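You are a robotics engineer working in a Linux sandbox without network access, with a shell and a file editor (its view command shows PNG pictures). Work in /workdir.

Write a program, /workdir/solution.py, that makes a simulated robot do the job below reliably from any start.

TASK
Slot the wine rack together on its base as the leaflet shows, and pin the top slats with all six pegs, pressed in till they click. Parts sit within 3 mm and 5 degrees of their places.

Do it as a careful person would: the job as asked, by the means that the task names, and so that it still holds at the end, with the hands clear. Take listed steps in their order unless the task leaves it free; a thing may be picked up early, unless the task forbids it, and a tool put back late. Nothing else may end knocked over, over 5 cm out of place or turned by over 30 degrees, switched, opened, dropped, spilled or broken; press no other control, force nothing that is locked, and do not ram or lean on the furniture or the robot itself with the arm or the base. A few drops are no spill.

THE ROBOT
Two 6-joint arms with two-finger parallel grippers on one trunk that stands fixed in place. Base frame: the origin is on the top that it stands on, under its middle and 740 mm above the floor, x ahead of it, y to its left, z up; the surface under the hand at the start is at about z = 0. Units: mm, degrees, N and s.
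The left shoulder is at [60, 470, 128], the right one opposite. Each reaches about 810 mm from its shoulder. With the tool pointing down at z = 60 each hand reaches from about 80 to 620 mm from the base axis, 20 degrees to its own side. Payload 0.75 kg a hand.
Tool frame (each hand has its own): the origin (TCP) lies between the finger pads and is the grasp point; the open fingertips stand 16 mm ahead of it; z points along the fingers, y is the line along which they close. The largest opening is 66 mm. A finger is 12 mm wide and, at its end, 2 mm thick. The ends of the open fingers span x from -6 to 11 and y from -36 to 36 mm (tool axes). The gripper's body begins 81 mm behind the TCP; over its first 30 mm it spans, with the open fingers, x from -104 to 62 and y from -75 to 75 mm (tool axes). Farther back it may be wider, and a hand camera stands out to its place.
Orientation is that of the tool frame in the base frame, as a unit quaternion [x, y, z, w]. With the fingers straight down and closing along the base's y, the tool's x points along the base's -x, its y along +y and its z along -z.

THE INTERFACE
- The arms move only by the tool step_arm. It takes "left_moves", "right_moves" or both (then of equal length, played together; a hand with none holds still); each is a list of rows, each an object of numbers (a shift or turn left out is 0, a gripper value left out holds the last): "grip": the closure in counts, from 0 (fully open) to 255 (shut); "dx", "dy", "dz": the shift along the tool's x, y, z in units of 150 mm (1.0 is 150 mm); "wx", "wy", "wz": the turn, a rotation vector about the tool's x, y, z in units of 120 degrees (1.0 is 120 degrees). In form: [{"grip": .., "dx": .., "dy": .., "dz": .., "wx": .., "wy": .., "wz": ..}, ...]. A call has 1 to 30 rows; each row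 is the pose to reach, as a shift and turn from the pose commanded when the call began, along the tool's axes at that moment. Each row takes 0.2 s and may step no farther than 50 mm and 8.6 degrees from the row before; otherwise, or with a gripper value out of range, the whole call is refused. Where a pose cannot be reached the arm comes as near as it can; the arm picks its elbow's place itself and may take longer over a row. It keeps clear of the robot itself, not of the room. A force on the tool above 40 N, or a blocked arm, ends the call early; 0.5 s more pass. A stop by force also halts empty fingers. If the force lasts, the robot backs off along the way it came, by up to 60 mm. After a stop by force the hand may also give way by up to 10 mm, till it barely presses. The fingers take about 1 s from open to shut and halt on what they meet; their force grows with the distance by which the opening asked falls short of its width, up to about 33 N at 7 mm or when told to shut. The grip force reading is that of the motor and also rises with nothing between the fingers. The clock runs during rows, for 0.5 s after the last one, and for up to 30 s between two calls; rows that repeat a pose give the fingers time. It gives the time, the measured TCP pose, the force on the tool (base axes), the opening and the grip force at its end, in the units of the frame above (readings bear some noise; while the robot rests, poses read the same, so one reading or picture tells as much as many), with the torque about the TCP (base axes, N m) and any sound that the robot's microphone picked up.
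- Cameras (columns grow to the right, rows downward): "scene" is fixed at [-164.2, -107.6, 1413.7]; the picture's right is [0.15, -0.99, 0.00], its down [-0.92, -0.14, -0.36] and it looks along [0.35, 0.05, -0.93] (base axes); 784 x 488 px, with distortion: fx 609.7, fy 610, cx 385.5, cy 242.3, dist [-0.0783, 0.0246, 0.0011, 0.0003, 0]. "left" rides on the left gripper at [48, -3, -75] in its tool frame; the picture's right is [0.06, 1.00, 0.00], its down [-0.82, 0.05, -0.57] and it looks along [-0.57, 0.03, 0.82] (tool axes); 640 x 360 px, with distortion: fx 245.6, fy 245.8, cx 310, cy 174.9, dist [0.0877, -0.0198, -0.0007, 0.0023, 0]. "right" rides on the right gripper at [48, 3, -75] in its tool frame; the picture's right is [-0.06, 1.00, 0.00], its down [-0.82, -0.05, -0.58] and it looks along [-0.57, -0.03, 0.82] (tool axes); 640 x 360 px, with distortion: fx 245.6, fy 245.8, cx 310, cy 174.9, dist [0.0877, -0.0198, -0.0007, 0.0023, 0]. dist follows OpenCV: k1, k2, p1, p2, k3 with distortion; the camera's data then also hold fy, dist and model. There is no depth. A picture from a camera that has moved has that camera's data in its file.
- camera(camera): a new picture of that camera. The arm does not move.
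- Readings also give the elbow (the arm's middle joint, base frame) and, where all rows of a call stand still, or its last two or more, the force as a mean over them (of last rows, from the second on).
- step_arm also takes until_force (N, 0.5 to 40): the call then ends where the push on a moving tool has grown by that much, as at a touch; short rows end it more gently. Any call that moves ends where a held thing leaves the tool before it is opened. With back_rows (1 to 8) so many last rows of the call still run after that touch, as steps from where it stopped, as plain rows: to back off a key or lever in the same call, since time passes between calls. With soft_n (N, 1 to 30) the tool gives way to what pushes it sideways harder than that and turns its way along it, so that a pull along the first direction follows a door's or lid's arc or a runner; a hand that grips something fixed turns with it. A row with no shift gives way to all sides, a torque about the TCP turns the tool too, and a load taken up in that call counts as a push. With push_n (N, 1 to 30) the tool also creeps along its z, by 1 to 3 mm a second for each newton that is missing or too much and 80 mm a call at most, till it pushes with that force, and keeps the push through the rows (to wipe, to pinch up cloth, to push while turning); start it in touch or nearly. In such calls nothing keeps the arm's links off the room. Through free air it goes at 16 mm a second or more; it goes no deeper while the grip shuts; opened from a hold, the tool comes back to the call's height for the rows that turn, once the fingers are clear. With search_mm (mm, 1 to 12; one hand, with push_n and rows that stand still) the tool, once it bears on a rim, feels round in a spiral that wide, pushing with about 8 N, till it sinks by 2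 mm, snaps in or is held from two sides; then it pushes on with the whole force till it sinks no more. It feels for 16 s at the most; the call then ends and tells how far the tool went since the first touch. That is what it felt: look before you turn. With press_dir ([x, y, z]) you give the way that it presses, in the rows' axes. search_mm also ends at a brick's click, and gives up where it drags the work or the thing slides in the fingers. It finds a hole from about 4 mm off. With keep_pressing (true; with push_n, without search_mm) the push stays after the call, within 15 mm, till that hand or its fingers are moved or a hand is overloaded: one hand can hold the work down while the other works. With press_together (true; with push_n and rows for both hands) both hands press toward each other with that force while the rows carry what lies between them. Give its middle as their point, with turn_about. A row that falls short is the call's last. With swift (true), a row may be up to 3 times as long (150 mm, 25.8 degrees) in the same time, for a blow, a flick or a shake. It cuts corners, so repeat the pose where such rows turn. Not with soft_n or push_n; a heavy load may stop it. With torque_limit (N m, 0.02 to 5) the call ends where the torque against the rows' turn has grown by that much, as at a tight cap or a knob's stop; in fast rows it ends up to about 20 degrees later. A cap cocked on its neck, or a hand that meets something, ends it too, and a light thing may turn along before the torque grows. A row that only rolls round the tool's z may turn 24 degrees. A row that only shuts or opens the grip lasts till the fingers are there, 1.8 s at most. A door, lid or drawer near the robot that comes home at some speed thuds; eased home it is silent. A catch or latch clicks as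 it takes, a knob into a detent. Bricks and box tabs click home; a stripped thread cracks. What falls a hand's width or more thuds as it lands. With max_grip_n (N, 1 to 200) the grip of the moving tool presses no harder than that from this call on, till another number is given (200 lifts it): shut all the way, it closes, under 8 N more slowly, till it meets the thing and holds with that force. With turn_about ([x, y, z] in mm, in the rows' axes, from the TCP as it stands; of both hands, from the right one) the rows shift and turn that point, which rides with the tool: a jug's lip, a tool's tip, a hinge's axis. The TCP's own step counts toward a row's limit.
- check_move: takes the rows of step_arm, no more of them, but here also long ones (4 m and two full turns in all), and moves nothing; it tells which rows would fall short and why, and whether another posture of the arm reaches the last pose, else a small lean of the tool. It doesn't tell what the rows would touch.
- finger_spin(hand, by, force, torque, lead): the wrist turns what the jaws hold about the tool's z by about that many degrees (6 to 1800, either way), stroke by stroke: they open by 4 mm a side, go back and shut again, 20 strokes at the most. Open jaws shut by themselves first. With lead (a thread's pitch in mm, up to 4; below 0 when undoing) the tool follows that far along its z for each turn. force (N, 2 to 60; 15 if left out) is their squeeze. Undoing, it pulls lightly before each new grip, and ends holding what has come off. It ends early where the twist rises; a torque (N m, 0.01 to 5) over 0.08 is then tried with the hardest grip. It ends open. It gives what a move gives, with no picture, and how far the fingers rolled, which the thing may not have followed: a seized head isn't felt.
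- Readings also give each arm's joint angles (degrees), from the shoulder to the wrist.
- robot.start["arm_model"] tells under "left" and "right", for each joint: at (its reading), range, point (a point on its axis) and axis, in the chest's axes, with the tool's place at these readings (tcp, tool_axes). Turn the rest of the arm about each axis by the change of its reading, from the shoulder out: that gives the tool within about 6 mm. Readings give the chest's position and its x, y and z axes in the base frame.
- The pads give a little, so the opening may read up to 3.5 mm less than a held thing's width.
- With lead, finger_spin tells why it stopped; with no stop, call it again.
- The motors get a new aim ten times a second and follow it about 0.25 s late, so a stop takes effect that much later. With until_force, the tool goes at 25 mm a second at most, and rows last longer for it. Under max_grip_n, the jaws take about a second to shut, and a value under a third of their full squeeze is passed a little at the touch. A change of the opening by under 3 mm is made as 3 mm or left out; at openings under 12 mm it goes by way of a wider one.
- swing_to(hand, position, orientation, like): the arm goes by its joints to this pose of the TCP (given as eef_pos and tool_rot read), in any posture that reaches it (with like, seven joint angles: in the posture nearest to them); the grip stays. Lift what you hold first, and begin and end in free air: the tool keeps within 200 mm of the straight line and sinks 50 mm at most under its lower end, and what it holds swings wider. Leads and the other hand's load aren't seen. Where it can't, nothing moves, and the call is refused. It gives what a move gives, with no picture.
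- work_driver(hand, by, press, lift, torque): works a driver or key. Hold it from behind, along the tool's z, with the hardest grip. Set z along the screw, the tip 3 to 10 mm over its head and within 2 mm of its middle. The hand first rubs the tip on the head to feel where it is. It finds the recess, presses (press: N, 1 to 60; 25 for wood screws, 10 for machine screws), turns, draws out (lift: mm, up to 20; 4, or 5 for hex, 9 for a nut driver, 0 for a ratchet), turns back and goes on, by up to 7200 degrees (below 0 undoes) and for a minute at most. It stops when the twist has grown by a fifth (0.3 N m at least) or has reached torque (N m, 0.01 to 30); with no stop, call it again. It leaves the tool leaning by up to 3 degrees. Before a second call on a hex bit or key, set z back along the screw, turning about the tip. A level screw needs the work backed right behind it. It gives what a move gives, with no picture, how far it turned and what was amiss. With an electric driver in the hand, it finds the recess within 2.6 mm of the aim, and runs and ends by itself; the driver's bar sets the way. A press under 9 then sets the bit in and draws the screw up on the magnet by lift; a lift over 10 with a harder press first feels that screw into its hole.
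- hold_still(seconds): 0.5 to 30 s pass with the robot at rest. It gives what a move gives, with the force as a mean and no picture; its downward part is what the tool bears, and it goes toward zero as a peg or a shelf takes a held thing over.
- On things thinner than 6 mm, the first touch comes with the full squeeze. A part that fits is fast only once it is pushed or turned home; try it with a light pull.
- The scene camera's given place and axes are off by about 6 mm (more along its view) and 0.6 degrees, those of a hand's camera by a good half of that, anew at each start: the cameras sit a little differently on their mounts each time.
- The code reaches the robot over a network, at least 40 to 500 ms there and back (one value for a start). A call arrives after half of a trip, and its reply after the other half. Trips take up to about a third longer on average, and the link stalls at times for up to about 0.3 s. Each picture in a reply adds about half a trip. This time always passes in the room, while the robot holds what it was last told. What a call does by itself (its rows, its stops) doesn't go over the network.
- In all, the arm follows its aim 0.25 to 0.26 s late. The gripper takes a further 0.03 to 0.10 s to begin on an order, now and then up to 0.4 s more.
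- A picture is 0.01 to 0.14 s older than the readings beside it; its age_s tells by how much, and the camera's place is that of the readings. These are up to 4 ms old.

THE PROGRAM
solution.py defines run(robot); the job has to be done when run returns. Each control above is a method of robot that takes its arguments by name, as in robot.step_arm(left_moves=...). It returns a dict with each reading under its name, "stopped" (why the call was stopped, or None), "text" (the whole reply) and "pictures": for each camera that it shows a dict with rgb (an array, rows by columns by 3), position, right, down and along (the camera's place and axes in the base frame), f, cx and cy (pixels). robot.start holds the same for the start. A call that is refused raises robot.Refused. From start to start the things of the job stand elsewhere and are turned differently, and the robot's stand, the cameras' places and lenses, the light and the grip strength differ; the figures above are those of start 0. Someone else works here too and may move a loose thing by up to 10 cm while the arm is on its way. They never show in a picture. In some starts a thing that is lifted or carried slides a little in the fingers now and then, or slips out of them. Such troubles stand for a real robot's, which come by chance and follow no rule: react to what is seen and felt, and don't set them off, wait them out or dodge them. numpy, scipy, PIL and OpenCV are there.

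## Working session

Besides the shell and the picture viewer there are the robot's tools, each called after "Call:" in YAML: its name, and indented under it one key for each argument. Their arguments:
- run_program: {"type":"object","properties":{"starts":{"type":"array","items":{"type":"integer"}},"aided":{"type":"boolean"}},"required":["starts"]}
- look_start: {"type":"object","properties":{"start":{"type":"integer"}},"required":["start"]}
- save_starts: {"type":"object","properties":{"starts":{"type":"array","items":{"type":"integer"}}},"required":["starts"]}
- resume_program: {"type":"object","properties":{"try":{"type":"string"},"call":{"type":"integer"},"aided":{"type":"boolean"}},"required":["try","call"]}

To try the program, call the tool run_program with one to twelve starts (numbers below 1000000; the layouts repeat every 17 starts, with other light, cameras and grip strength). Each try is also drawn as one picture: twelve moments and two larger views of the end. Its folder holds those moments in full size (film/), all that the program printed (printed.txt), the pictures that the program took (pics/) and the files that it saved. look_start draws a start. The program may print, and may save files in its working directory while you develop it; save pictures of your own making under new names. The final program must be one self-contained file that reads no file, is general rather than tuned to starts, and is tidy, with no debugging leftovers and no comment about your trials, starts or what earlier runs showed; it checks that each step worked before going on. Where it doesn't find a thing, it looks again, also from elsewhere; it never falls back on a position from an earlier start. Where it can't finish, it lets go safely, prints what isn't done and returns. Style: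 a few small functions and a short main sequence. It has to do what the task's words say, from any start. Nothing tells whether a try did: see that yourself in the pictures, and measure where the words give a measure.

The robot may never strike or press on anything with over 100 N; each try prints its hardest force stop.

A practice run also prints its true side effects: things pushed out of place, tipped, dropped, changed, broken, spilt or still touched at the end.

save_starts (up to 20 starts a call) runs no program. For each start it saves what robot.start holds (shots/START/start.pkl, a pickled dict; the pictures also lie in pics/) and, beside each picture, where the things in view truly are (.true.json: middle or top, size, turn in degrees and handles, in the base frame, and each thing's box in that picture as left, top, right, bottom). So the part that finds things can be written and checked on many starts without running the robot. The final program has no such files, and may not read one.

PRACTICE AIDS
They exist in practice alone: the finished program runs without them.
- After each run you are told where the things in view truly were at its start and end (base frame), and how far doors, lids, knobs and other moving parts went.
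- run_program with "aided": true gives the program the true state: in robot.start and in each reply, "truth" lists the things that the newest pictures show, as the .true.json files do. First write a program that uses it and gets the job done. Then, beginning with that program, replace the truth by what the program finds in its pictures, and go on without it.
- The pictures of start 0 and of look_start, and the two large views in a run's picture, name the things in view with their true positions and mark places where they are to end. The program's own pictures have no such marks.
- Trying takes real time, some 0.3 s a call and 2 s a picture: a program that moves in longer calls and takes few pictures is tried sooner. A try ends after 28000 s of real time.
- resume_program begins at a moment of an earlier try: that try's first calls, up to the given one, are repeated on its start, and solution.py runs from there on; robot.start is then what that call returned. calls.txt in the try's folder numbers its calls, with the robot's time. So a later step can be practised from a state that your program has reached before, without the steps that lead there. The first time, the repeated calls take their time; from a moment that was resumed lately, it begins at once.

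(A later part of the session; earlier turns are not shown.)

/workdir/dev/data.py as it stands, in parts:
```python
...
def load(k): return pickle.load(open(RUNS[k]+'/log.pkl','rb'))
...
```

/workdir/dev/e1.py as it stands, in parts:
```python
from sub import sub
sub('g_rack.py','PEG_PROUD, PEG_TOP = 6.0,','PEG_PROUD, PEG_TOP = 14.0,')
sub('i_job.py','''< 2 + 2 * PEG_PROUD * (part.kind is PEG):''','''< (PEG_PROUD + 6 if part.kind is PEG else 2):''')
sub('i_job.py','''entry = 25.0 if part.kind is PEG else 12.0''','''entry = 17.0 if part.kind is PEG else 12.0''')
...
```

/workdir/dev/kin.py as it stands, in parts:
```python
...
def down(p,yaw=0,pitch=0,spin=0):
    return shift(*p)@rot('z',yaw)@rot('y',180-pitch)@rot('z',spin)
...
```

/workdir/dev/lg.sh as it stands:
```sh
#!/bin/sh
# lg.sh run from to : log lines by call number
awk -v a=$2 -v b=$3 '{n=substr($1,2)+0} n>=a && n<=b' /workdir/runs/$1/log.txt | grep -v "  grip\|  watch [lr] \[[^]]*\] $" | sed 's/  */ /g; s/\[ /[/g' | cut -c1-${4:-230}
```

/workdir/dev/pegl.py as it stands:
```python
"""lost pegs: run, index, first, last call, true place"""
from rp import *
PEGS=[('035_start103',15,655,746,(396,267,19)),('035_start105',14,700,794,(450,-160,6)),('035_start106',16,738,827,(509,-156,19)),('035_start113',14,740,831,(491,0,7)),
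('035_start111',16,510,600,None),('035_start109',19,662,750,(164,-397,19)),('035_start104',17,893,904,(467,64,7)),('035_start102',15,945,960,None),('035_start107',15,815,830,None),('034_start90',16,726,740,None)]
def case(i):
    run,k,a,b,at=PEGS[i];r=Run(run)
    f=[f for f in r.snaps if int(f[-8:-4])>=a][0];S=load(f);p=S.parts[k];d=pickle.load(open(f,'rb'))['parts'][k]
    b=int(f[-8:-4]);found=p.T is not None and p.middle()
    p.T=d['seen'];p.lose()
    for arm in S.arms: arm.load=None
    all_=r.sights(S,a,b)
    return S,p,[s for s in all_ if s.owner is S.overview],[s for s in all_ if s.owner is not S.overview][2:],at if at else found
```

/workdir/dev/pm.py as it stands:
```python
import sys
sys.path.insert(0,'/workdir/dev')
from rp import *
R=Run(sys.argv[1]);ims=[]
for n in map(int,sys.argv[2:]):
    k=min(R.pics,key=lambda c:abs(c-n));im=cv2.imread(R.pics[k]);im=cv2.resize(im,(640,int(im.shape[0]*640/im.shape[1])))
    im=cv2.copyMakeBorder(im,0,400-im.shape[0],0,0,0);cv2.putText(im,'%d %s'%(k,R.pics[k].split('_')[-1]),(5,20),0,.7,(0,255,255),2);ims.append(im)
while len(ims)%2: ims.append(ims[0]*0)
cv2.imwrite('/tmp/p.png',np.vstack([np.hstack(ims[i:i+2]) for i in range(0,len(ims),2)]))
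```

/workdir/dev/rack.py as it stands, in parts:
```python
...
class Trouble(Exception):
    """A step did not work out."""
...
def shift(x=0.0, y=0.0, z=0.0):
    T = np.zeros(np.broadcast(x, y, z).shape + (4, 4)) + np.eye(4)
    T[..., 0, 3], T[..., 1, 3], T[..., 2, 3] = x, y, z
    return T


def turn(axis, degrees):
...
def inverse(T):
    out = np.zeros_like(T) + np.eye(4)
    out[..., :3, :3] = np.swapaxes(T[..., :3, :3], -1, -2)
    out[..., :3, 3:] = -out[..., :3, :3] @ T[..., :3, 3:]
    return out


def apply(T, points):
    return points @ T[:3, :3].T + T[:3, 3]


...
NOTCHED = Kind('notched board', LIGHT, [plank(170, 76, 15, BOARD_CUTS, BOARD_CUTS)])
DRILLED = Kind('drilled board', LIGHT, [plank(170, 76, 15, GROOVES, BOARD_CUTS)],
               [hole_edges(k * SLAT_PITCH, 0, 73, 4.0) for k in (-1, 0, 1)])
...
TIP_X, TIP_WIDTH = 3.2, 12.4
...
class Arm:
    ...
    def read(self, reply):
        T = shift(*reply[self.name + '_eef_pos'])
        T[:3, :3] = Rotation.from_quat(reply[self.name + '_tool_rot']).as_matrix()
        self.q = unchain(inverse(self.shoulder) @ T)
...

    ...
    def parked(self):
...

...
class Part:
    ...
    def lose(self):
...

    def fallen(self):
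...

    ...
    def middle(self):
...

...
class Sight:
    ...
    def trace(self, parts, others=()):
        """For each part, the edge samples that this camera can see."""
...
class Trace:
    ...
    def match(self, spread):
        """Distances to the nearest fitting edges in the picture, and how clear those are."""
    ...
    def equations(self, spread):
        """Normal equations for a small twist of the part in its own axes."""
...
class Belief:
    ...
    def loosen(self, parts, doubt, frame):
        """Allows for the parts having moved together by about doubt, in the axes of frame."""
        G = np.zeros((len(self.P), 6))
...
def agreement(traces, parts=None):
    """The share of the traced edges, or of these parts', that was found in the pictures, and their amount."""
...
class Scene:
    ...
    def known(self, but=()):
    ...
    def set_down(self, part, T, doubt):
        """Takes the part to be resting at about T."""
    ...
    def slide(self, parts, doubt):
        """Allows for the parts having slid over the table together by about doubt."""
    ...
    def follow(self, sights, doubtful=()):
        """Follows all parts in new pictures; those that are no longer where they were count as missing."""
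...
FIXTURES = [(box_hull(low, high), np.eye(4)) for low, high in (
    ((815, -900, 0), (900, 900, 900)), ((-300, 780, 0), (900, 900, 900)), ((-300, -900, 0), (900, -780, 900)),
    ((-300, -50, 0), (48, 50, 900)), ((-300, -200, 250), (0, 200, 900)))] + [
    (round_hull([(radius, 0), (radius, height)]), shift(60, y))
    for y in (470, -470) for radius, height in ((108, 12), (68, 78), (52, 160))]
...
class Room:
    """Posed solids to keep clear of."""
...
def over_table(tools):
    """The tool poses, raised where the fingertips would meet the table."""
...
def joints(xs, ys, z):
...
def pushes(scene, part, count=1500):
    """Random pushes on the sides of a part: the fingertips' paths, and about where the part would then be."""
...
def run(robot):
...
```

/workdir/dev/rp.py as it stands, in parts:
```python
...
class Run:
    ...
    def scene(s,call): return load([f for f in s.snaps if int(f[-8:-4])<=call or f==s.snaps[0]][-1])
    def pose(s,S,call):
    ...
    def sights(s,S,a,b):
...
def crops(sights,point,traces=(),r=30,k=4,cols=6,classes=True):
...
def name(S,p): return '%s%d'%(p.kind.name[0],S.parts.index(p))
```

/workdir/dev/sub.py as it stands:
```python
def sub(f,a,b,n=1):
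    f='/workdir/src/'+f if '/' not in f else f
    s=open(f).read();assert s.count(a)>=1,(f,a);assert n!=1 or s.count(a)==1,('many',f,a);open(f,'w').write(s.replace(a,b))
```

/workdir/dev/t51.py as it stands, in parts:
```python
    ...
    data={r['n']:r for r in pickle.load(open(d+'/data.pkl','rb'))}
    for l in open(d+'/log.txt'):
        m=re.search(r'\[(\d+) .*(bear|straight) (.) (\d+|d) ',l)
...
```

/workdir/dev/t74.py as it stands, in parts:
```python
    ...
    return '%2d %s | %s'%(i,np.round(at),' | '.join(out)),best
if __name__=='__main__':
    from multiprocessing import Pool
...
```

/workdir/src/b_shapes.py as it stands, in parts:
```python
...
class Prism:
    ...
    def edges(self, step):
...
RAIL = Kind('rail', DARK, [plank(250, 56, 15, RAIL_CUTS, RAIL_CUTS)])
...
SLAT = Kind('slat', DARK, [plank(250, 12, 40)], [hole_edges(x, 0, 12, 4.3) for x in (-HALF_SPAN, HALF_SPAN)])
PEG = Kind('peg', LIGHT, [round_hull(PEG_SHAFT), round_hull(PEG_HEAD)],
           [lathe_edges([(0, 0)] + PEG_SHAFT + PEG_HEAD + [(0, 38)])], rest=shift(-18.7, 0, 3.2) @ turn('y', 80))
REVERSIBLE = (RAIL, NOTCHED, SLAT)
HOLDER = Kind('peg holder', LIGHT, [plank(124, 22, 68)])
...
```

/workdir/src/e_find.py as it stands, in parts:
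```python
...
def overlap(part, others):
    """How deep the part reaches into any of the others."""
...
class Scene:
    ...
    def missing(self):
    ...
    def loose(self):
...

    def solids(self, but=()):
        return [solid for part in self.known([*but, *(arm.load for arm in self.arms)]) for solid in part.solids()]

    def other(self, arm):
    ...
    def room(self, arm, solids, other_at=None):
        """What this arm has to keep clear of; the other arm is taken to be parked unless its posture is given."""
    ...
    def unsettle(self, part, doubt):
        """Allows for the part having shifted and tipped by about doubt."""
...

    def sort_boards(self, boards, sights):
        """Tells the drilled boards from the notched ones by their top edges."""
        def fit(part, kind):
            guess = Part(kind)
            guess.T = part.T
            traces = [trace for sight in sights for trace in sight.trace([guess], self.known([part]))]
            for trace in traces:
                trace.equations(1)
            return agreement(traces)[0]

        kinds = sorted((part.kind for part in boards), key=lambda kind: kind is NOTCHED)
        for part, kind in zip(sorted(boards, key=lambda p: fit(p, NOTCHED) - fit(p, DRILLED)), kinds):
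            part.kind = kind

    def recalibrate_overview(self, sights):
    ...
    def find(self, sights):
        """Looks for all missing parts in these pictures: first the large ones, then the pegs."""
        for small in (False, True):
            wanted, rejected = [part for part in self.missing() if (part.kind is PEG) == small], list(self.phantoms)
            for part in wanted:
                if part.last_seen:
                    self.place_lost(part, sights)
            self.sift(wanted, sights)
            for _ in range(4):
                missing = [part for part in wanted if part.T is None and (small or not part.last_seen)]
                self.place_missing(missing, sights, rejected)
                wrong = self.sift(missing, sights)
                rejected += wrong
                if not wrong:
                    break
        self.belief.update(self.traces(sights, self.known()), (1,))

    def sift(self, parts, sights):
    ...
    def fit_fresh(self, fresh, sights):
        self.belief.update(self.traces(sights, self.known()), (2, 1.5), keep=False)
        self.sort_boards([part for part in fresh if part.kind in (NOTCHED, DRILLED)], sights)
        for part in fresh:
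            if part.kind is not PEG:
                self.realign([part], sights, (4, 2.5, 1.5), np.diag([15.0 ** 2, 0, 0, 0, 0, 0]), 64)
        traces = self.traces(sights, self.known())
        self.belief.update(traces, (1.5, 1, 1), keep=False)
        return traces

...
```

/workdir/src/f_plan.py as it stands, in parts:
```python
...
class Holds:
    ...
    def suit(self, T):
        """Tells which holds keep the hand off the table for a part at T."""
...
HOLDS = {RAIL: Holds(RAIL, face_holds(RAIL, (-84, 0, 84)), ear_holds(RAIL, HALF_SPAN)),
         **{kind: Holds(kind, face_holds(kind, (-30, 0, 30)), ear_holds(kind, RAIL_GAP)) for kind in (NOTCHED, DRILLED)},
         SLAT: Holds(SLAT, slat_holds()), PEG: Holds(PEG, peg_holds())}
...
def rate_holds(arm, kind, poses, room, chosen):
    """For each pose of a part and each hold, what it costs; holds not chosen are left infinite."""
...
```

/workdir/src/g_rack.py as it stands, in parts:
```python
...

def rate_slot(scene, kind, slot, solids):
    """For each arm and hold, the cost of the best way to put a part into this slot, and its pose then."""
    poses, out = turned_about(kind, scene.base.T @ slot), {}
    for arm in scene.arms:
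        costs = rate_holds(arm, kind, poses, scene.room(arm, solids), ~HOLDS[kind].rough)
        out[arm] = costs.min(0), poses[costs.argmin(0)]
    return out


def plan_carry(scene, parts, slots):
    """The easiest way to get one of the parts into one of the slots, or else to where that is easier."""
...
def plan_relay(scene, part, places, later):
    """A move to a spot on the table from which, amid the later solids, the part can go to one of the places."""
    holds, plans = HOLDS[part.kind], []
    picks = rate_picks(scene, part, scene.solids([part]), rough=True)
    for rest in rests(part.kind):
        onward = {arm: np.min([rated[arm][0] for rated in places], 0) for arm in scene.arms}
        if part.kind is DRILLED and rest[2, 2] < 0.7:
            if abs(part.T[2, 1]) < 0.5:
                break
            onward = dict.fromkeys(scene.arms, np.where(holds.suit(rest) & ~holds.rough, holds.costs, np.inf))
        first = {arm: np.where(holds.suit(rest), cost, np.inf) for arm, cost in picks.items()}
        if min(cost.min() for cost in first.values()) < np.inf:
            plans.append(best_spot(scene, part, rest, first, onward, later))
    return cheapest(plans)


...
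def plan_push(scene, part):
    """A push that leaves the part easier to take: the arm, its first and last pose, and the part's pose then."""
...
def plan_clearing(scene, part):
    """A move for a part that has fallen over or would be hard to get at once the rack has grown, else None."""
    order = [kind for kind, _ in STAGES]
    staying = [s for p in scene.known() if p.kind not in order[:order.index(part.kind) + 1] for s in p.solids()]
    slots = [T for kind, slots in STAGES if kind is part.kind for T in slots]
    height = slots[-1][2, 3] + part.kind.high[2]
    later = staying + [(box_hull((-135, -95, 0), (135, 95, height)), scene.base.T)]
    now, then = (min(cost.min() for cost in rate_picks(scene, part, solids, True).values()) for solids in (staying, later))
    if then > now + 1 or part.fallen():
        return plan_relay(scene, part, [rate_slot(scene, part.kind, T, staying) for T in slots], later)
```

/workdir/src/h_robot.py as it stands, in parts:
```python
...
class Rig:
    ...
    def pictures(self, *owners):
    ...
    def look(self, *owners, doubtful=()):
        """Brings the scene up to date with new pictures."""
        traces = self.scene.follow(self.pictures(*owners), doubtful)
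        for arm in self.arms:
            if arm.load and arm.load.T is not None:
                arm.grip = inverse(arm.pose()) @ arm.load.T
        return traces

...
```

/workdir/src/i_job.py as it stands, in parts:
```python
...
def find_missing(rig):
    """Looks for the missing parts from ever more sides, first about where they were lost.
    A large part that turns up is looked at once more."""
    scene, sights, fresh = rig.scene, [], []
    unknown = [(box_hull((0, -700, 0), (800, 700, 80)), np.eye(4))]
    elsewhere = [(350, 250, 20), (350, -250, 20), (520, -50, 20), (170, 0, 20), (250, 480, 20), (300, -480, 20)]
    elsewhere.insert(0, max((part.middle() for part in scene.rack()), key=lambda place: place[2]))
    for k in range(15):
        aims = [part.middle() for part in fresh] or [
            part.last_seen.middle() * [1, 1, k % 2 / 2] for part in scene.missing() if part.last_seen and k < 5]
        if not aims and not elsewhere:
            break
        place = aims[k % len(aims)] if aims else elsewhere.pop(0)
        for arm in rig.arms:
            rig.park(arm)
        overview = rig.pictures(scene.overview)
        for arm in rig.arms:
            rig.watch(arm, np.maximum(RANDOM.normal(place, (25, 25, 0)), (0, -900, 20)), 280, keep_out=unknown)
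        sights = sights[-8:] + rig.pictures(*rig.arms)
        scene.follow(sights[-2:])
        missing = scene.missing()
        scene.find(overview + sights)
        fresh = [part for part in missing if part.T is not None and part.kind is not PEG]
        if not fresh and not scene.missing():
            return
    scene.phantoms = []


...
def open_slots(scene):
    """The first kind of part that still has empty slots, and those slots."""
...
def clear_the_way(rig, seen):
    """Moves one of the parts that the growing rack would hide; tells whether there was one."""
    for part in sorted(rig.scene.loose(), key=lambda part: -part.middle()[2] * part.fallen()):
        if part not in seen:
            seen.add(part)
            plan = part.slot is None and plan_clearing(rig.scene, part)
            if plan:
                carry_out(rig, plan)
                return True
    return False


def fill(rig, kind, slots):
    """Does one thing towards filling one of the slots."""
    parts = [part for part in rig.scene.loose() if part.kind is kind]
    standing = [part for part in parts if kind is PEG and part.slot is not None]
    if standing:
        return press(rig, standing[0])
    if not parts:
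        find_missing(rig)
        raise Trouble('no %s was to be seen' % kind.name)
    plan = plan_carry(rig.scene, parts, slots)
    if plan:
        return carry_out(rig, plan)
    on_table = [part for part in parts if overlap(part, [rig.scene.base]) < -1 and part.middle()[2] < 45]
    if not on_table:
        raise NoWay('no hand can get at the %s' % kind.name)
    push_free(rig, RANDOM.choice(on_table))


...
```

View /tmp/p.png

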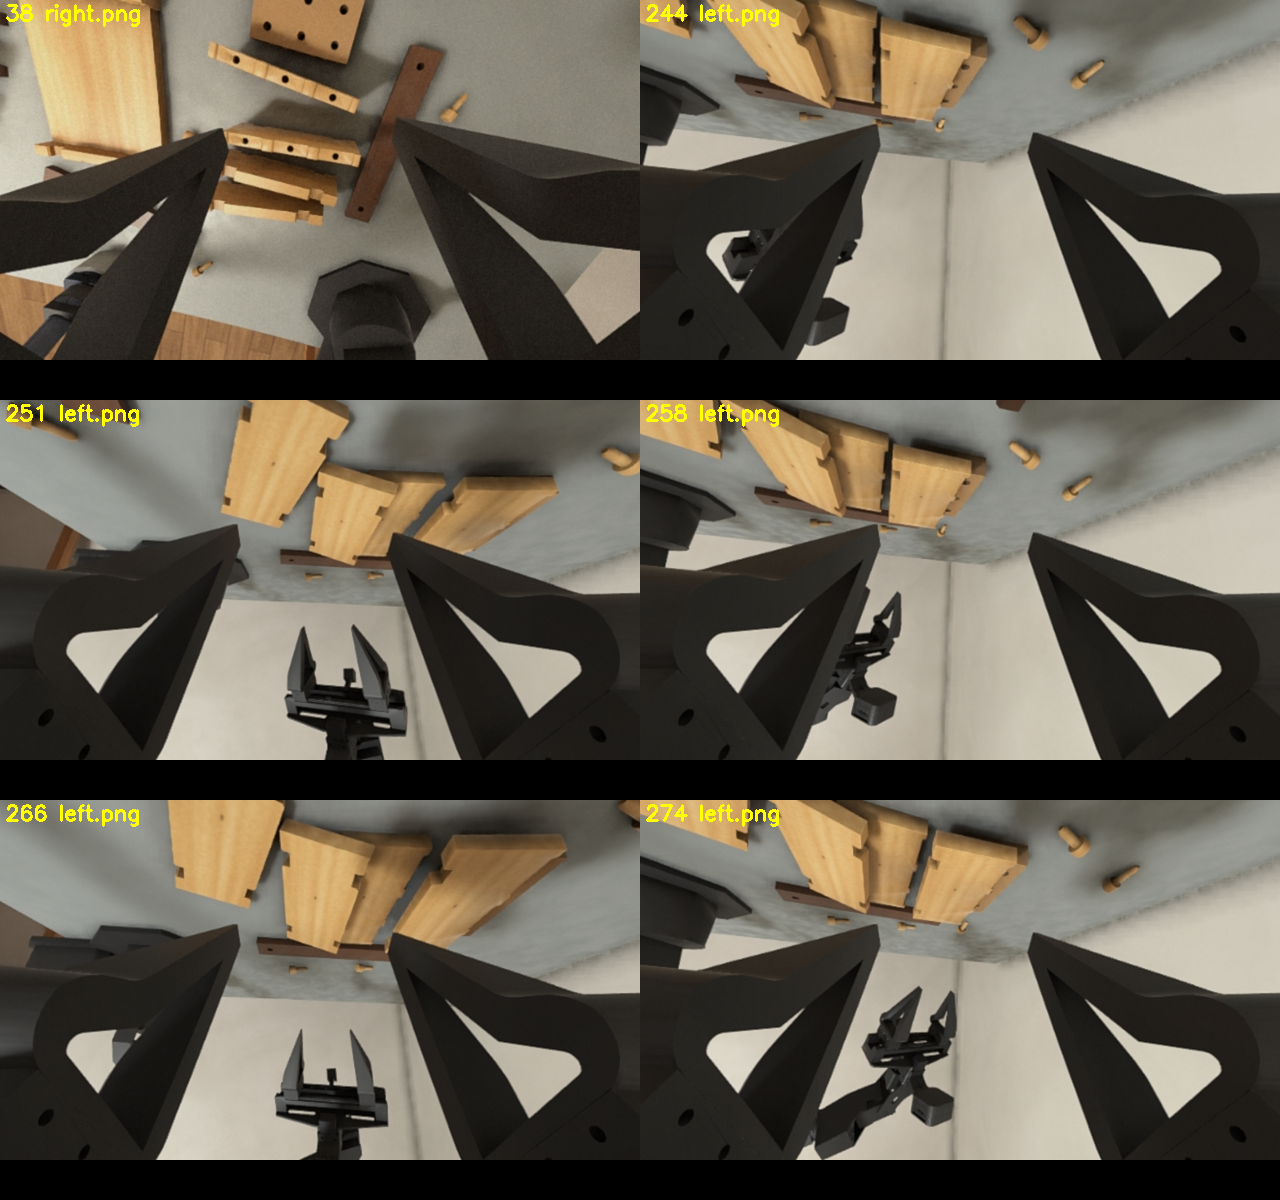

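```bash
cd /workdir/dev; python3 pm.py 035_start112 263 271 280 281 289 290; sh lg.sh 035_start112 247 300 200; ls ../runs/035_start112/snap | tail -5
```

```text
[247 435s] PRINT Trying again, as the notched board is not in the hand
[247 435s] RECOVER
[249 437s] straight r d [0. 0. 0.] err [0.2 0.3 -0. ] [-0. -0. -0.] F [0.2 0.5 1.5] CONTACT
[251 440s] straight r d [5.7 -15.3 46.5] err [0.5 0.7 -0.3] [-0.1 0. -0.1] F [-4.5 -0.9 -2.5] 
[253 445s] travel r [275.3 -446.4 310.5] err [0. 0.3 1.7]
[257 446s] chase p1
[257 446s] chase d3
[257 446s] chase d4
[257 446s] look s:0.65 l:0.79 r:0.58 | p1 [7.8 4.2 0. ] 0.26/120 ; d3 LOST(0.17/202) ; d4 LOST(0.16/225)
[263 458s] find d3[338 -259] d4? n5?
[265 480s] travel l [274.1 442.6 310.4] err [1.8 1.7 -1.7]
[266 483s] travel r [274.6 -445.9 309.2] err [-0.7 0.9 0.3]
[272 492s] find d4? n5?
[274 509s] travel l [274.5 439.9 309.3] err [2.1 -1. -2.8]
[275 512s] travel r [276.2 -447.6 309.8] err [0.9 -0.7 0.9]
[281 522s] find d4[431 -223] n5[388 -247]
[283 543s] travel l [273.7 440.9 311.4] err [1.4 0.1 -0.6]
[284 546s] travel r [275.2 -446. 307.3] err [-0.2 1. -1.7]
[290 554s] chase n5
[290 554s] find 
[290 554s] PRINT Trying again, as the notched board cannot be pushed free
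[290 554s] RECOVER
[293 591s] travel l [275.1 442.7 313.1] err [2.8 1.9 1.1]
[295 594s] travel r [273.2 -445.9 309.5] err [-2.2 1.1 0.5]
[298 594s] look s:0.74 l:0.80 r:0.77 | 
[298 594s] PRINT Trying again, as the notched board cannot be pushed free
[298 594s] RECOVER
0129.pkl
0147.pkl
0175.pkl
0206.pkl
0233.pkl
```

View /tmp/p.png

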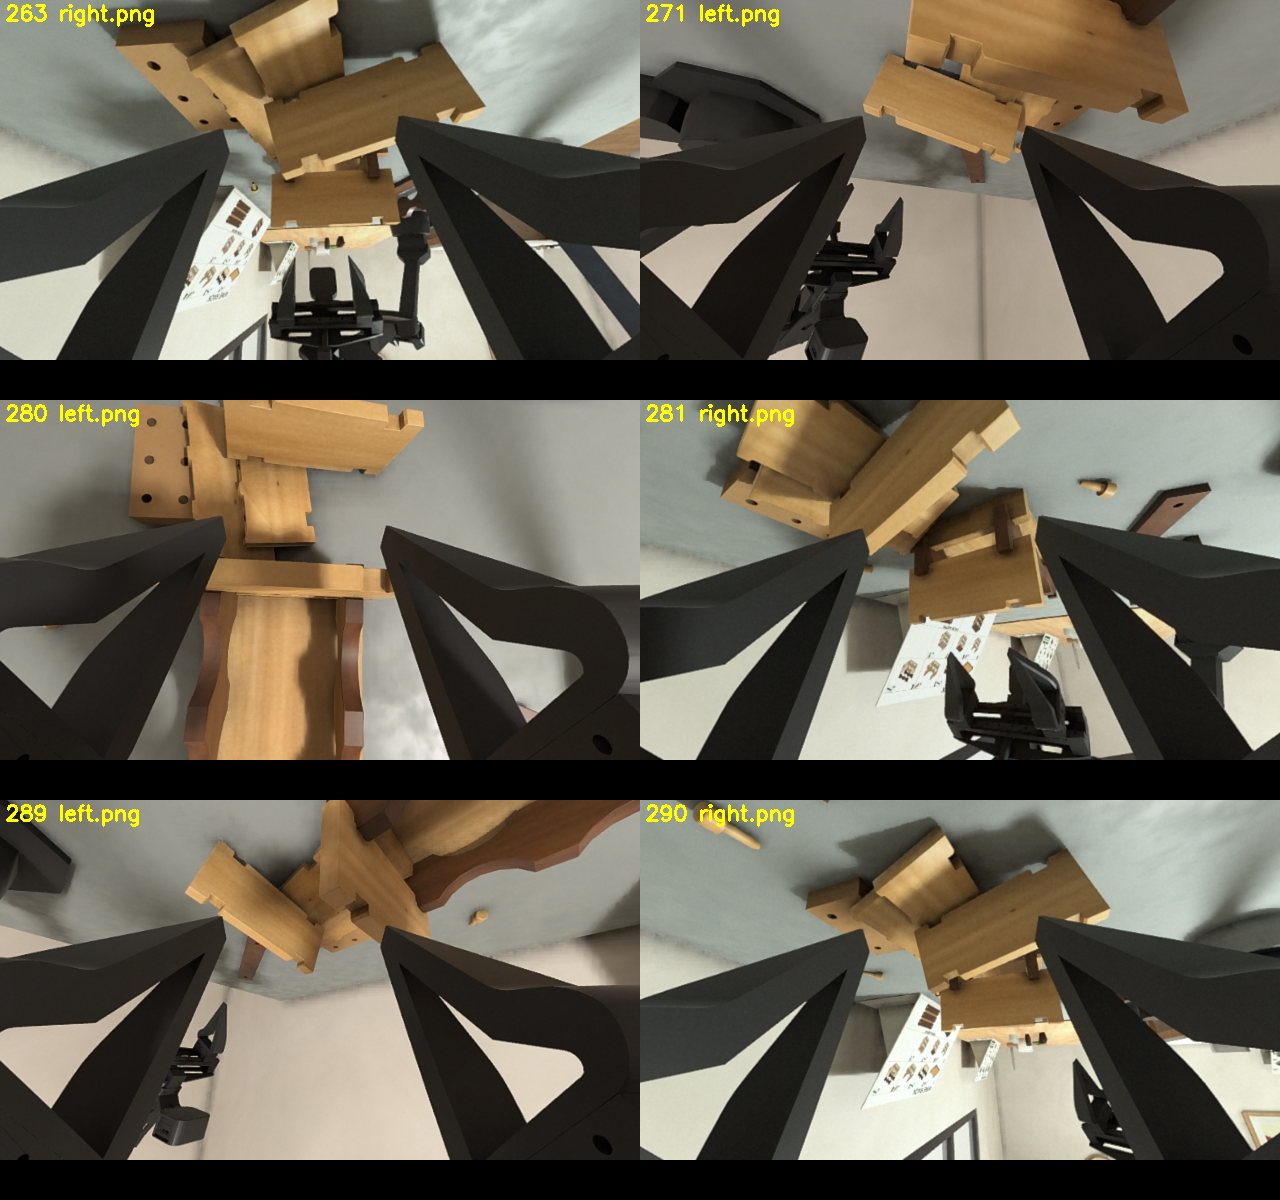

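```bash
cd /workdir/dev; cat > t76.py <<'E'
"""replay board carries; scores of the three guesses at each look"""
from rp import *
import re
def scores(S,part,sights):
    out=[]
    for kind,T in ((NOTCHED,part.T),(DRILLED,part.T),(DRILLED,part.T@DRILLED.flip)):
        g=Part(kind);g.T=T
        tr=[t for s in sights for t in s.trace([g],S.known([part]))]
        for t in tr: t.equations(1)
        sh,am=agreement(tr);out.append((sh*am,am))
    return np.array(out)
def one(run):
    r=Run(run);L=open(r.dir+'/log.txt').read().split('\n');res=[]
    for i,l in enumerate(L):
        m=re.match(r'\[(\d+) .*CARRY (\w+) ([nd])(\d+)',l)
        if not m: continue
        a=int(m[1]);S=r.scene(a);p=S.parts[int(m[4])];arm=S.arms[m[2]=='right'];out=[];k=S.arms.index(arm);last=a
        for l2 in L[i+1:]:
            if 'CARRY' in l2 or 'PRINT' in l2 or 'PRESS' in l2 or 'INSPECT' in l2: break
            m2=re.match(r'\[(\d+) .*  look (.*?)\|',l2)
            if not m2: continue
            n=int(m2[1]);c=len(m2[2].split())
            for d in r.data:
                if last<d['n']<=n:
                    r.pose(S,d['n']);ld=d['arms'][k]['load']
                    if ld and not arm.load:
                        r.pose(S,d['n']-1);arm.load,arm.grip=p,inverse(arm.pose())@p.T;r.pose(S,d['n'])
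                    if not ld and arm.load: arm.load=None;S.set_down(p,p.T,2)
                    if arm.load: p.T=arm.pose()@arm.grip
            last=n;ss=r.sights(S,n-c+1,n)
            if arm.load: S.belief.loosen([p],np.r_[1.5,.6,1.5,.5,1.5,.5],arm.pose())
            else: S.slide([p],1.)
            try: S.follow(ss,[p])
            except Trouble: break
            if p.T is None: break
            if arm.load: arm.grip=inverse(arm.pose())@p.T
            sc=scores(S,p,ss);v=sc[:,0]-.5*sc[:,1]
            out.append('%s%+.0f/%+.0f'%('h' if arm.load else 't',v[1]-v[0],v[2]-v[0]))
            if len(out)>3: break
        res.append('%s %4d %s%s z%+.1f %s: %s'%(run[-3:],a,m[3],'L' if getattr(p,'seen',None) is not None else ' ',r.scene(a).parts[int(m[4])].T[2,2],'rel' if 'relay' in l else 'slo',' '.join(out)))
    return '\n'.join(res)
if __name__=='__main__':
    from multiprocessing import Pool
    with Pool(2,maxtasksperchild=1) as P:
        for x in P.imap(one,sys.argv[1:]): print(x,flush=True)
E
time python3 t76.py 035_start108 035_start103 035_start105 035_start106 034_start91 034_start92
```

```text
108  215 n  z+1.0 slo: t-39/-1
108  306 nL z+0.0 rel: t+10/-119 h+23/-99 t-95/+2
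108  327 dL z-0.3 rel: t+0/-52 h+1/-53 t+0/-54
108  348 dL z-0.0 rel: t+2/-58 h+31/-139 t+0/-43
108  369 nL z-0.0 rel: t-64/-4 h-71/-27 t-41/-0
108  390 nL z+1.0 slo: t-47/-1 h-71/+27 h-70/-14 h-65/-4
108  485 dL z-0.0 rel: t+41/-9 h+24/-20 t+31/+0
108  505 dL z+0.0 rel: t-44/-3 h-45/-28
108  546 nL z+1.0 slo: t-68/+0 h-80/-31 h-90/-22 h-85/-13
108  578 nL z+1.0 slo: t-49/+1 h-46/+30 h-61/-24 h-62/-12
108  690 nL z+1.0 slo: t-47/+1 h-53/+34 h-70/+21 h-64/+14
108  767 nL z+1.0 rel: t-34/+0 h-52/+5 t-31/+0
108  788 nL z+1.0 slo: t-51/+1 h-56/+32 h-82/-12 h-74/-13
108  871 nL z+1.0 slo: t-40/+2 h-63/+30 h-72/-16 h-76/-12
108  948 nL z+1.0 rel: t-44/+0 h-48/+11 t-14/-1
108  988 nL z+1.0 slo: t-52/+3 h-67/+25 h-64/+30 h-64/+6
108 1066 nL z+1.0 rel: t-42/-0 h-64/+21 t-38/-0
108 1086 nL z+1.0 slo: t-40/-0 h-60/+27 h-71/+22 h-65/+14
108 1168 nL z+1.0 rel: t-35/-0 h-68/+23 t-35/+2
108 1188 nL z+1.0 slo: t-47/+3 h-55/+24 h-65/+10 h-66/+5
108 1272 nL z+1.0 slo: t-40/+1 h-59/+25 h-79/+22 h-84/+13
108 1344 nL z+1.0 rel: t-37/+0 h-43/+16 t-27/+0
108 1365 nL z+1.0 slo: t-53/+4 h-79/+22 h-89/+29 h-87/+12
103  242 n  z+1.0 slo: t-40/+0 h-103/-30 h-95/-26 h-88/-15
103  270 n  z+1.0 slo: t-47/+0 h-60/-26 h-77/-19 h-82/-13
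103  353 d  z+1.0 slo: t+23/-1 h+26/-34 h+28/-29 h+29/-17
103  382 d  z+1.0 slo: t+36/-1 h+38/-30 h+65/-20 h+58/-15
105  218 n  z+1.0 slo: t-50/+1
105  254 nL z+0.0 rel: t-46/-5 h-33/-12 t-70/-0
105  274 nL z+1.0 slo: t-57/-1 h-89/-27 h-82/-24 h-84/-14
105  301 nL z+1.0 slo: t-52/-1 h-61/-27 h-75/-25 h-77/-9
105  390 d  z+1.0 slo: t+22/-0
105  428 d  z+1.0 slo: t+33/-1 h+47/-33 h+55/-24 h+58/-12
105  479 dL z+0.4 rel: t+3/-63 h-7/-115 t+10/-107
105  501 dL z+0.0 slo: t+4/+1 h+46/-30 h+61/-22 h+63/-13
106  189 n  z+1.0 slo: t-54/-0 h-66/-25 h-69/-28 h-74/-16
106  215 n  z+1.0 rel: t-52/+0 h-59/-32 t-58/+0
106  236 n  z+1.0 slo: t-52/-0 h-85/-30 h-85/-19 h-81/-13
106  323 d  z+1.0 slo: t+25/-0
106  365 dL z+0.0 rel: t+4/-66 h+2/-66 t+0/-44
106  386 d  z+1.0 slo: t+35/+0 h+23/-30 h+29/-24 h+22/-14
106  414 dL z+0.0 rel: t+24/+2 h+18/-21 t+41/+0
106  438 dL z+1.0 slo: t+43/+0 h+31/-35 h+35/-29 h+42/-17
t91  115 n  z+1.0 slo: t-55/-0 h-104/-28 h-108/-22 h-106/-13
t91  145 n  z+1.0 slo: t-67/+1 h-59/-25 h-71/-21 h-75/-10
t91  231 d  z+1.0 slo: t+31/-1 h+57/-29 h+56/-20 h+51/-6
t91  259 d  z+1.0 slo: t+33/-1 h+42/-21 h+69/-18 h+64/-6
t92  117 n  z+1.0 slo: t-55/+1 h-87/-30 h-78/-26 h-89/-14
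t92  143 n  z+1.0 slo: t-54/-1 h-60/-32 h-76/-22 h-70/-15
t92  235 d  z+1.0 slo: t+23/-0 h+56/-32 h+68/-26 h+63/-18
t92  265 d  z+1.0 rel: t+25/-1 h+24/-22 t+40/+0
t92  285 d  z+1.0 slo: t+30/-0 h+23/-30 h+12/-26 h+15/-15
real	0m19.018s
user	0m33.373s
sys	0m0.606s
```

```bash
cd /workdir; ./e <<'E'
from sub import sub
sub('e_find.py', '''    def sort_boards(self, boards, sights):
        """Tells the drilled boards from the notched ones by their top edges."""
        def fit(part, kind):
            guess = Part(kind)
            guess.T = part.T
            traces = [trace for sight in sights for trace in sight.trace([guess], self.known([part]))]
            for trace in traces:
                trace.equations(1)
            return agreement(traces)[0]

        kinds = sorted((part.kind for part in boards), key=lambda kind: kind is NOTCHED)
        for part, kind in zip(sorted(boards, key=lambda p: fit(p, NOTCHED) - fit(p, DRILLED)), kinds):
            part.kind = kind
''', '''    def try_as(self, board, kind, T, sights):
        """By how much the edges that are found outweigh the others, were the board of this kind and at T."""
        guess = Part(kind)
        guess.T = T
        traces = [trace for sight in sights for trace in sight.trace([guess], self.known([board]))]
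        for trace in traces:
            trace.equations(1)
        share, amount = agreement(traces)
        return (share - 0.5) * amount

    def sort_boards(self, boards, sights):
        """Tells the drilled boards from the notched ones by their top edges."""
        lead = {b: self.try_as(b, NOTCHED, b.T, sights) - self.try_as(b, DRILLED, b.T, sights) for b in boards}
        kinds = sorted((board.kind for board in boards), key=BOARDS.index)
        for board, kind in zip(sorted(boards, key=lambda board: -lead[board]), kinds):
            board.kind = kind

    def check_boards(self, sights):
        """Boards that were lost may have been mixed up or turned over. Puts that right; tells whether it had to."""
        mistaken = False
        for board in [part for part in self.loose() if part.kind in BOARDS and part.last_seen]:
            guesses = [(NOTCHED, board.T), (DRILLED, board.T), (DRILLED, board.T @ DRILLED.flip)]
            fits = np.array([self.try_as(board, *guess, sights) for guess in guesses]) - [0, 0, 5]
            if fits.max() > fits[BOARDS.index(board.kind)] + 13:
                (board.kind, T), mistaken = guesses[fits.argmax()], True
                self.set_down(board, T, 1.0)
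                self.unsettle(board, 1.0)
        return mistaken
''')
sub('e_find.py', "if part.kind in (NOTCHED, DRILLED)], sights)", "if part.kind in BOARDS], sights)")
sub('e_find.py', """                if not wrong:
                    break
        self.belief""", """                if not wrong:
                    break
        self.check_boards(sights)
        self.belief""")
sub('b_shapes.py', "REVERSIBLE = (RAIL, NOTCHED, SLAT)", "BOARDS, REVERSIBLE = (NOTCHED, DRILLED), (RAIL, NOTCHED, SLAT)")
sub('f_plan.py', "for kind in (NOTCHED, DRILLED)},", "for kind in BOARDS},")
sub('h_robot.py', '''        traces = self.scene.follow(self.pictures(*owners), doubtful)
        for arm in self.arms:
            if arm.load and arm.load.T is not None:
                arm.grip = inverse(arm.pose()) @ arm.load.T
''', '''        sights = self.pictures(*owners)
        traces, mistaken = self.scene.follow(sights, doubtful), self.scene.check_boards(sights)
        for arm in self.arms:
            if arm.load and arm.load.T is not None:
                arm.grip = inverse(arm.pose()) @ arm.load.T
        if mistaken:
            raise Trouble('a board has been taken for another')
''')
sub('g_rack.py', "            if abs(part.T[2, 1]) < 0.5:\n", "            if max(part.T[2, 2], abs(part.T[2, 0])) > 0.85:\n")
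sub('g_rack.py', '''def rate_slot(scene''', '''def turn_handily(scene, peg):
    """A peg on its head is the same from all sides; takes it to be turned so that a hand can lay it down."""
    poses, holds = peg.T @ turn('z', np.arange(0, 360, 20.0)), HOLDS[PEG].suit(peg.T) & HOLDS[PEG].suit(PEG.rest)
    costs = [rate_holds(arm, PEG, poses, scene.room(arm, scene.solids([peg])), holds) for arm in scene.arms]
    scene.set_down(peg, poses[np.argmin(np.min(costs, (0, 2), initial=np.inf))], 2.0)


def rate_slot(scene''')
sub('g_rack.py', '''    holds, plans = HOLDS[part.kind], []
    picks =''', '''    holds, plans = HOLDS[part.kind], []
    if part.kind is PEG and part.fallen():
        turn_handily(scene, part)
    picks =''')
sub('i_job.py', '''    on_table = [part for part in parts if overlap(part, [rig.scene.base]) < -1 and part.middle()[2] < 45]
''', '''    heap = [part for part in rig.scene.loose() if part in parts or part.fallen() and overlap(part, parts) > -3]
    on_table = [part for part in heap if overlap(part, [rig.scene.base]) < -1 and part.middle()[2] < 70]
''')
sub('i_job.py', '''    elsewhere = [(350, 250, 20), (350, -250, 20), (520, -50, 20), (170, 0, 20), (250, 480, 20), (300, -480, 20)]
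''', '''    elsewhere = [(x, y, 20) for x, y in ((350, 250), (350, -250), (520, -50), (170, 0), (250, 480), (300, -480),
                                         (80, 220), (80, -220), (650, -300))]
''')
sub('i_job.py', "for k in range(15):", "for k in range(18):")
E
cat > dev/t77.py <<'E'
"""pile of 112 and the domino of 108, offline"""
from rp import *
def go(run,snap,held,a,b,at):
    r=Run(run);S=r.scene(snap);p=S.parts[held];p.T=shift(*(np.array(at)-p.middle()))@p.T;p.lose()
    for arm in S.arms: arm.load=None
    all_=r.sights(S,a,b);S.follow(all_[:3]);all_=all_[3:];ss=[]
    for k in range(0,len(all_)-2,3):
        ss=ss[-8:]+all_[k+1:k+3];S.follow(ss[-2:]);S.find([all_[k]]+ss)
        print(run,all_[k].n,[(name(S,q),None if q.T is None else (q.middle().round().astype(int).tolist(),(q.T[2,:3]*10).round().astype(int).tolist())) for q in S.parts[1:6] if q.last_seen],flush=True)
        if not S.missing() and k>8: break
    for arm in S.arms: arm.q=arm.parked()
    for q in S.loose():
        if q.fallen():
            t=time.process_time();c=plan_clearing(S,q);print(name(S,q),c and (c.arm.name,round(c.cost,1),c.goal[2,:3].round(1)),'%.0fs'%(time.process_time()-t))
if sys.argv[1]=='0': go('035_start112',233,5,255,290,(320,-281,194))
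else: go('035_start108',215,3,238,306,(213,-186,124))
E
cd dev; (python3 t77.py 0 & python3 t77.py 1; wait)
```

```text
035_start112 258 [('n3', ([338, -259, 58], [-2, 0, 10])), ('d4', None), ('n5', None)]
035_start108 241 [('p1', ([491, -249, 11], [0, 0, 10])), ('n2', ([326, -262, 19], [0, -10, 3])), ('n3', ([240, -189, 8], [0, 10, 0])), ('d4', ([378, -270, 8], [0, 10, 0])), ('d5', ([462, -251, 29], [0, 10, 0]))]
035_start108 248 [('p1', ([491, -249, 11], [0, 0, 10])), ('n2', ([326, -262, 19], [0, -10, 3])), ('n3', ([241, -189, 7], [0, 10, 0])), ('d4', ([378, -270, 8], [0, 10, 0])), ('d5', ([462, -251, 30], [0, 10, 0]))]
035_start108 255 [('p1', ([491, -249, 11], [0, 0, 10])), ('n2', ([326, -262, 19], [0, -10, 3])), ('n3', ([240, -189, 7], [0, 10, 0])), ('d4', ([378, -270, 8], [0, 10, 0])), ('d5', ([462, -251, 30], [0, 10, 0]))]
035_start108 262 [('p1', ([491, -249, 11], [0, 0, 10])), ('n2', ([326, -262, 19], [0, -10, 3])), ('n3', ([240, -189, 8], [0, 10, 0])), ('d4', ([378, -270, 8], [0, 10, 0])), ('d5', ([462, -251, 30], [0, 10, 0]))]
n2 ('right', np.float64(12.3), array([0., 0., 1.])) 1s
n3 ('right', np.float64(12.6), array([0., 0., 1.])) 1s
d4 None 0s
d5 ('right', np.float64(11.6), array([1., 0., 0.])) 1s
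035_start112 267 [('n3', ([338, -259, 58], [-2, 0, 10])), ('d4', None), ('n5', ([388, -248, 10], [0, 10, 1]))]
035_start112 276 [('n3', ([338, -259, 58], [-2, 0, 10])), ('d4', None), ('n5', ([388, -247, 11], [0, 10, 1]))]
035_start112 285 [('n3', ([338, -259, 58], [-2, 0, 10])), ('d4', None), ('n5', ([392, -238, 12], [0, 9, 3]))]
n5 ('right', np.float64(12.2), array([0., 0., 1.])) 0s
```

```bash
cd /workdir; ./e <<'E'
from sub import sub
sub('e_find.py', '''    def solids(self, but=()):
''', '''    def in_heap(self, part):
        """Tells whether the part has fallen over, or is close to one that has."""
        return overlap(part, [other for other in self.loose() if other.fallen()]) > -12

    def solids(self, but=()):
''')
sub('g_rack.py', "if then > now + 1 or part.fallen():", "if then > now + 1 or scene.in_heap(part):")
sub('i_job.py', "key=lambda part: -part.middle()[2] * part.fallen()):", "key=lambda part: -part.middle()[2] * rig.scene.in_heap(part)):")
sub('i_job.py', "if part in parts or part.fallen() and overlap(part, parts) > -3]", "if part in parts or part.fallen() and overlap(part, parts) > -12]")
E
cat > dev/t78.py <<'E'
from pegl import *
def one(i):
    S,p,ov,hs,at=case(i);ss=[ov[1]]+hs[:4];S.follow(ss[-2:]);S.find(ss)
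    if p.T is None: return '%d none'%i
    for arm in S.arms: arm.q=arm.parked()
    kind,slots=open_slots(S);t=time.process_time();c=plan_carry(S,[p],slots)
    if not c: 
        try: r=plan_push(S,p);return '%d push %s %s %s'%(i,p.middle(),r[1][:3,3],r[2][:3,3])
        except NoWay as e: return '%d no plan %s'%(i,p.middle())
    tool=over_table(p.T@c.tool)
    return '%d %s z%.1f %s cost %.1f lean %.0f -> %.0f at %s tool %s open %.0f goal %s %.0fs'%(i,p.middle(),p.T[2,2],c.arm.name,c.cost,np.degrees(np.arccos(-tool[2,2])),np.degrees(np.arccos(-(c.goal@c.tool)[2,2])),apply(c.tool,np.array([TIP_X,0,16])),apply(tool,np.array([TIP_X,0,16]))-p.middle()*[1,1,0],c.opening,c.goal[:3,3],time.process_time()-t)
if __name__=='__main__':
    from multiprocessing import Pool
    with Pool(2,maxtasksperchild=1) as P:
        for r in P.imap(one,[int(a) for a in sys.argv[1:]]): print(r,flush=True)
E
cd dev; python3 t78.py 0 2 3 6 7 8 9; python3 t77.py 0 | tail -3
```

```text
0 [400.5 268.2  17.9] z-1.0 left cost 11.5 lean 61 -> 40 at [ 0.4 -0.  15.2] tool [-0.  -0.3 21.7] open 22 goal [513.3 420.7   3.2] 2s
2 [ 503.7 -159.1   18.3] z-1.0 right cost 11.9 lean 55 -> 45 at [-0.1  0.  14.9] tool [ 0.1 -0.  22.4] open 24 goal [ 213.4 -141.1    3.2] 2s
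3 [494.23780794  -3.7687699    6.23645064] z0.2 right cost 9.2 lean 30 -> 30 at [ 4.60453865e+00 -6.00082771e-16  3.41759150e+01] tool [-0.80801428 15.72832496  4.37175781] open 28 goal [ 465.12679179 -354.92744028    3.2       ] 1s
6 no plan [466.28341393  59.9583708    5.33006634]
7 [238.21804096 -84.9552104    6.73035405] z0.2 right cost 9.5 lean 55 -> 55 at [1.66874987e+00 3.96112325e-16 2.89213544e+01] tool [  0.94814582 -10.01584118   6.77443848] open 28 goal [113.68631826 157.83491573   3.2       ] 2s
8 [146.60536969 -37.04048577   6.47143245] z0.2 left cost 3.5 lean 10 -> 70 at [5.97985130e+00 1.35327372e-16 3.03235121e+01] tool [  2.95343566 -11.85861283   2.64637456] open 28 goal [398.10209617 220.03804119 230.74083459] 0s
9 [283.71591885 -73.47165939   6.94856812] z0.2 left cost 2.7 lean 30 -> 50 at [3.75365430e+00 3.00041386e-16 2.93503101e+01] tool [-9.95273328  4.30365915  5.04056993] open 28 goal [340.78317947 213.83190596 230.78142913] 0s
035_start112 276 [('n3', ([338, -259, 58], [-2, 0, 10])), ('d4', None), ('n5', ([388, -247, 11], [0, 10, 1]))]
035_start112 285 [('n3', ([338, -259, 58], [-2, 0, 10])), ('d4', None), ('n5', ([392, -238, 12], [0, 9, 3]))]
n5 ('right', np.float64(12.2), array([0., 0., 1.])) 1s
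```

```bash
cd /workdir/dev; cat > t79.py <<'E'
from pegl import *
S,p,ov,hs,at=case(6);ss=[ov[1]]+hs[:4];S.follow(ss[-2:]);S.find(ss)
for arm in S.arms: arm.q=arm.parked()
print('base',S.base.T[:3,3],S.base.T[:2,0],'peg in base',apply(inverse(S.base.T),p.middle()),(inverse(S.base.T)@p.T)[:3,2])
for q in S.known(): 
    if q.slot is None: print(name(S,q),q.middle())
crops(ss,p.middle(),S.traces(ss,[p]),r=70,k=2,cols=5,classes=False)
paths,goals=pushes(S,p);print(len(paths))
solids=S.solids([o for o in S.parts if o.kind is PEG]);room=Room(FIXTURES+solids)
gaps,fingers=room.gaps([(PEG.points,np.r_[p.T[None],goals],0)]),room.gaps([(joints(0,0,25),shift(*paths[:,0].T),0)])
print(gaps[0],(gaps[1:]>min(gaps[0]-1,3)).sum(),(fingers>20).sum(),((gaps[1:]>min(gaps[0]-1,3))&(fingers>20)).sum())
E
python3 t79.py
```

```text
base [359.7  64.9  -0. ] [0.1 1. ] peg in base [   9.7 -106.3    5.3] [-0.9 -0.4  0.2]
b0 [359.6  64.9  18. ]
p1 [ 494.  -151.7   11. ]
l13 [590.6 250.6  40.3]
p16 [ 556.8 -213.4    6.5]
p17 [466.3  60.    5.3]
471
16.211714656808994 296 288 113
```

View /tmp/p.png

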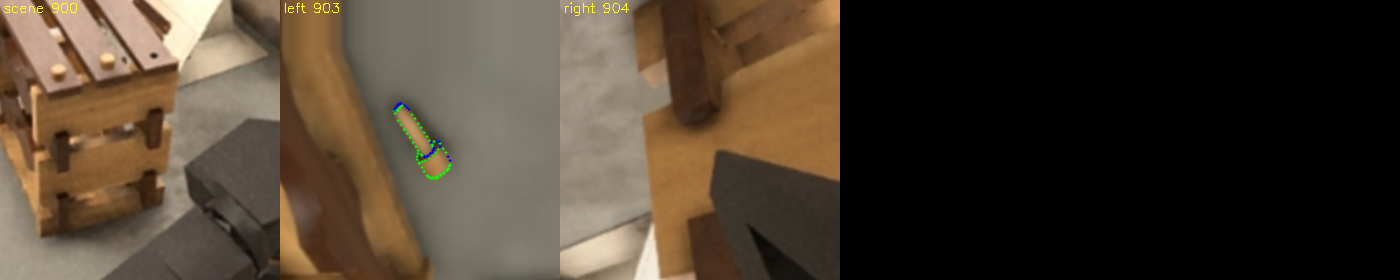

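```bash
cd /workdir/dev; time timeout 570 python3 t55.py
```

```text
 0 slat [216 203 274] | ['p14']->[] | 4: [246  57   6] z[ 0  0 10] 0.99/290 10s | 6: [246  57   6] z[ 0  0 10] 0.97/411 10s | 10: [246  57   6] z[ 0  0 10] 0.97/566 14s
 1 dril [ 384 -146  188] | ['d5']->[] | 4: [ 310 -154    8] z[  0 -10   0] 0.79/202 14s | ['d5']->[] | 6: [ 310 -154    8] z[ 0 10  0] 0.85/368 18s | ['d5']->[] | 10: [ 310 -154    8] z[  0 -10   0] 0.84/519 23s
 2 dril [ 349 -157   38] | 4: [ 388 -142   35] z[ 3 10  1] 0.53/254 8s | 6: [ 391 -139   26] z[ -2 -10   1] 0.79/507 10s | 10: none 13s
 3 rail [366 101 191] | 4: [375  92  56] z[ 4 -9  0] 0.83/514 7s | 6: [375  92  56] z[-4  9  0] 0.83/938 9s | 10: [375  92  56] z[4 9 0] 0.84/1195 11s
 4 slat [104  34  19] | 4: none 8s | 6: none 9s | 10: none 10s
 5 rail [329 147 235] | 4: [327 163 111] z[-7  0  7] 0.80/583 7s | 6: none 9s | 10: none 11s
 6 notc [371 129  99] | 4: none 7s | 6: [372  88  80] z[ 0 10  3] 0.87/488 9s | 10: [372  88  80] z[  0 -10  -3] 0.87/812 13s
 7 rail [446 240 174] | 4: [426 271   7] z[ 0 10  0] 0.86/500 7s | 6: [426 271   7] z[ 0 10  0] 0.87/825 9s | 10: [426 271   7] z[ 0 10  0] 0.87/1184 11s
 8 notc [310 -26 175] | ['p17']->['p17'] | 4: [187 -40   8] z[ 0 10  0] 0.78/327 9s | 6: [187 -40   8] z[ 0 10  0] 0.79/327 7s | 10: [187 -40   8] z[ 0 10  0] 0.79/580 11s
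 9 rail [426 222 146] | ['p15']->['p15'] | 4: [480 290  38] z[ 1 10 -1] 0.84/509 10s | ['p15']->['p15'] | 6: [480 290  38] z[  1 -10   1] 0.83/931 13s | 10: [480 290  38] z[-1 10  1] 0.82/1331 11s
10 rail [432 399  28] | 4: [452 384   7] z[ 0 10  0] 0.88/447 8s | 6: [453 384   7] z[ 0 10  0] 0.88/733 10s | 10: [452 384   7] z[ 0 10  0] 0.87/772 11s
11 notc [314  38 180] | 4: none 7s | 6: [336  81  84] z[ 0 10  0] 0.93/619 8s
12 rail [440 348 240] | 4: [551 324  27] z[0 5 9] 0.80/412 6s
13 slat [401 203 318] | 4: none 7s | 6: none 10s
14 dril [ 387 -232   94] | 
15 slat [186  21  50] | 
16 notc [480   4 187] | 
17 dril [296 102 261] | 
18 rail [383 272  82] | 
19 dril [ 400 -157  212] | 
real	3m31.481s
user	6m21.474s
sys	0m18.238s
```

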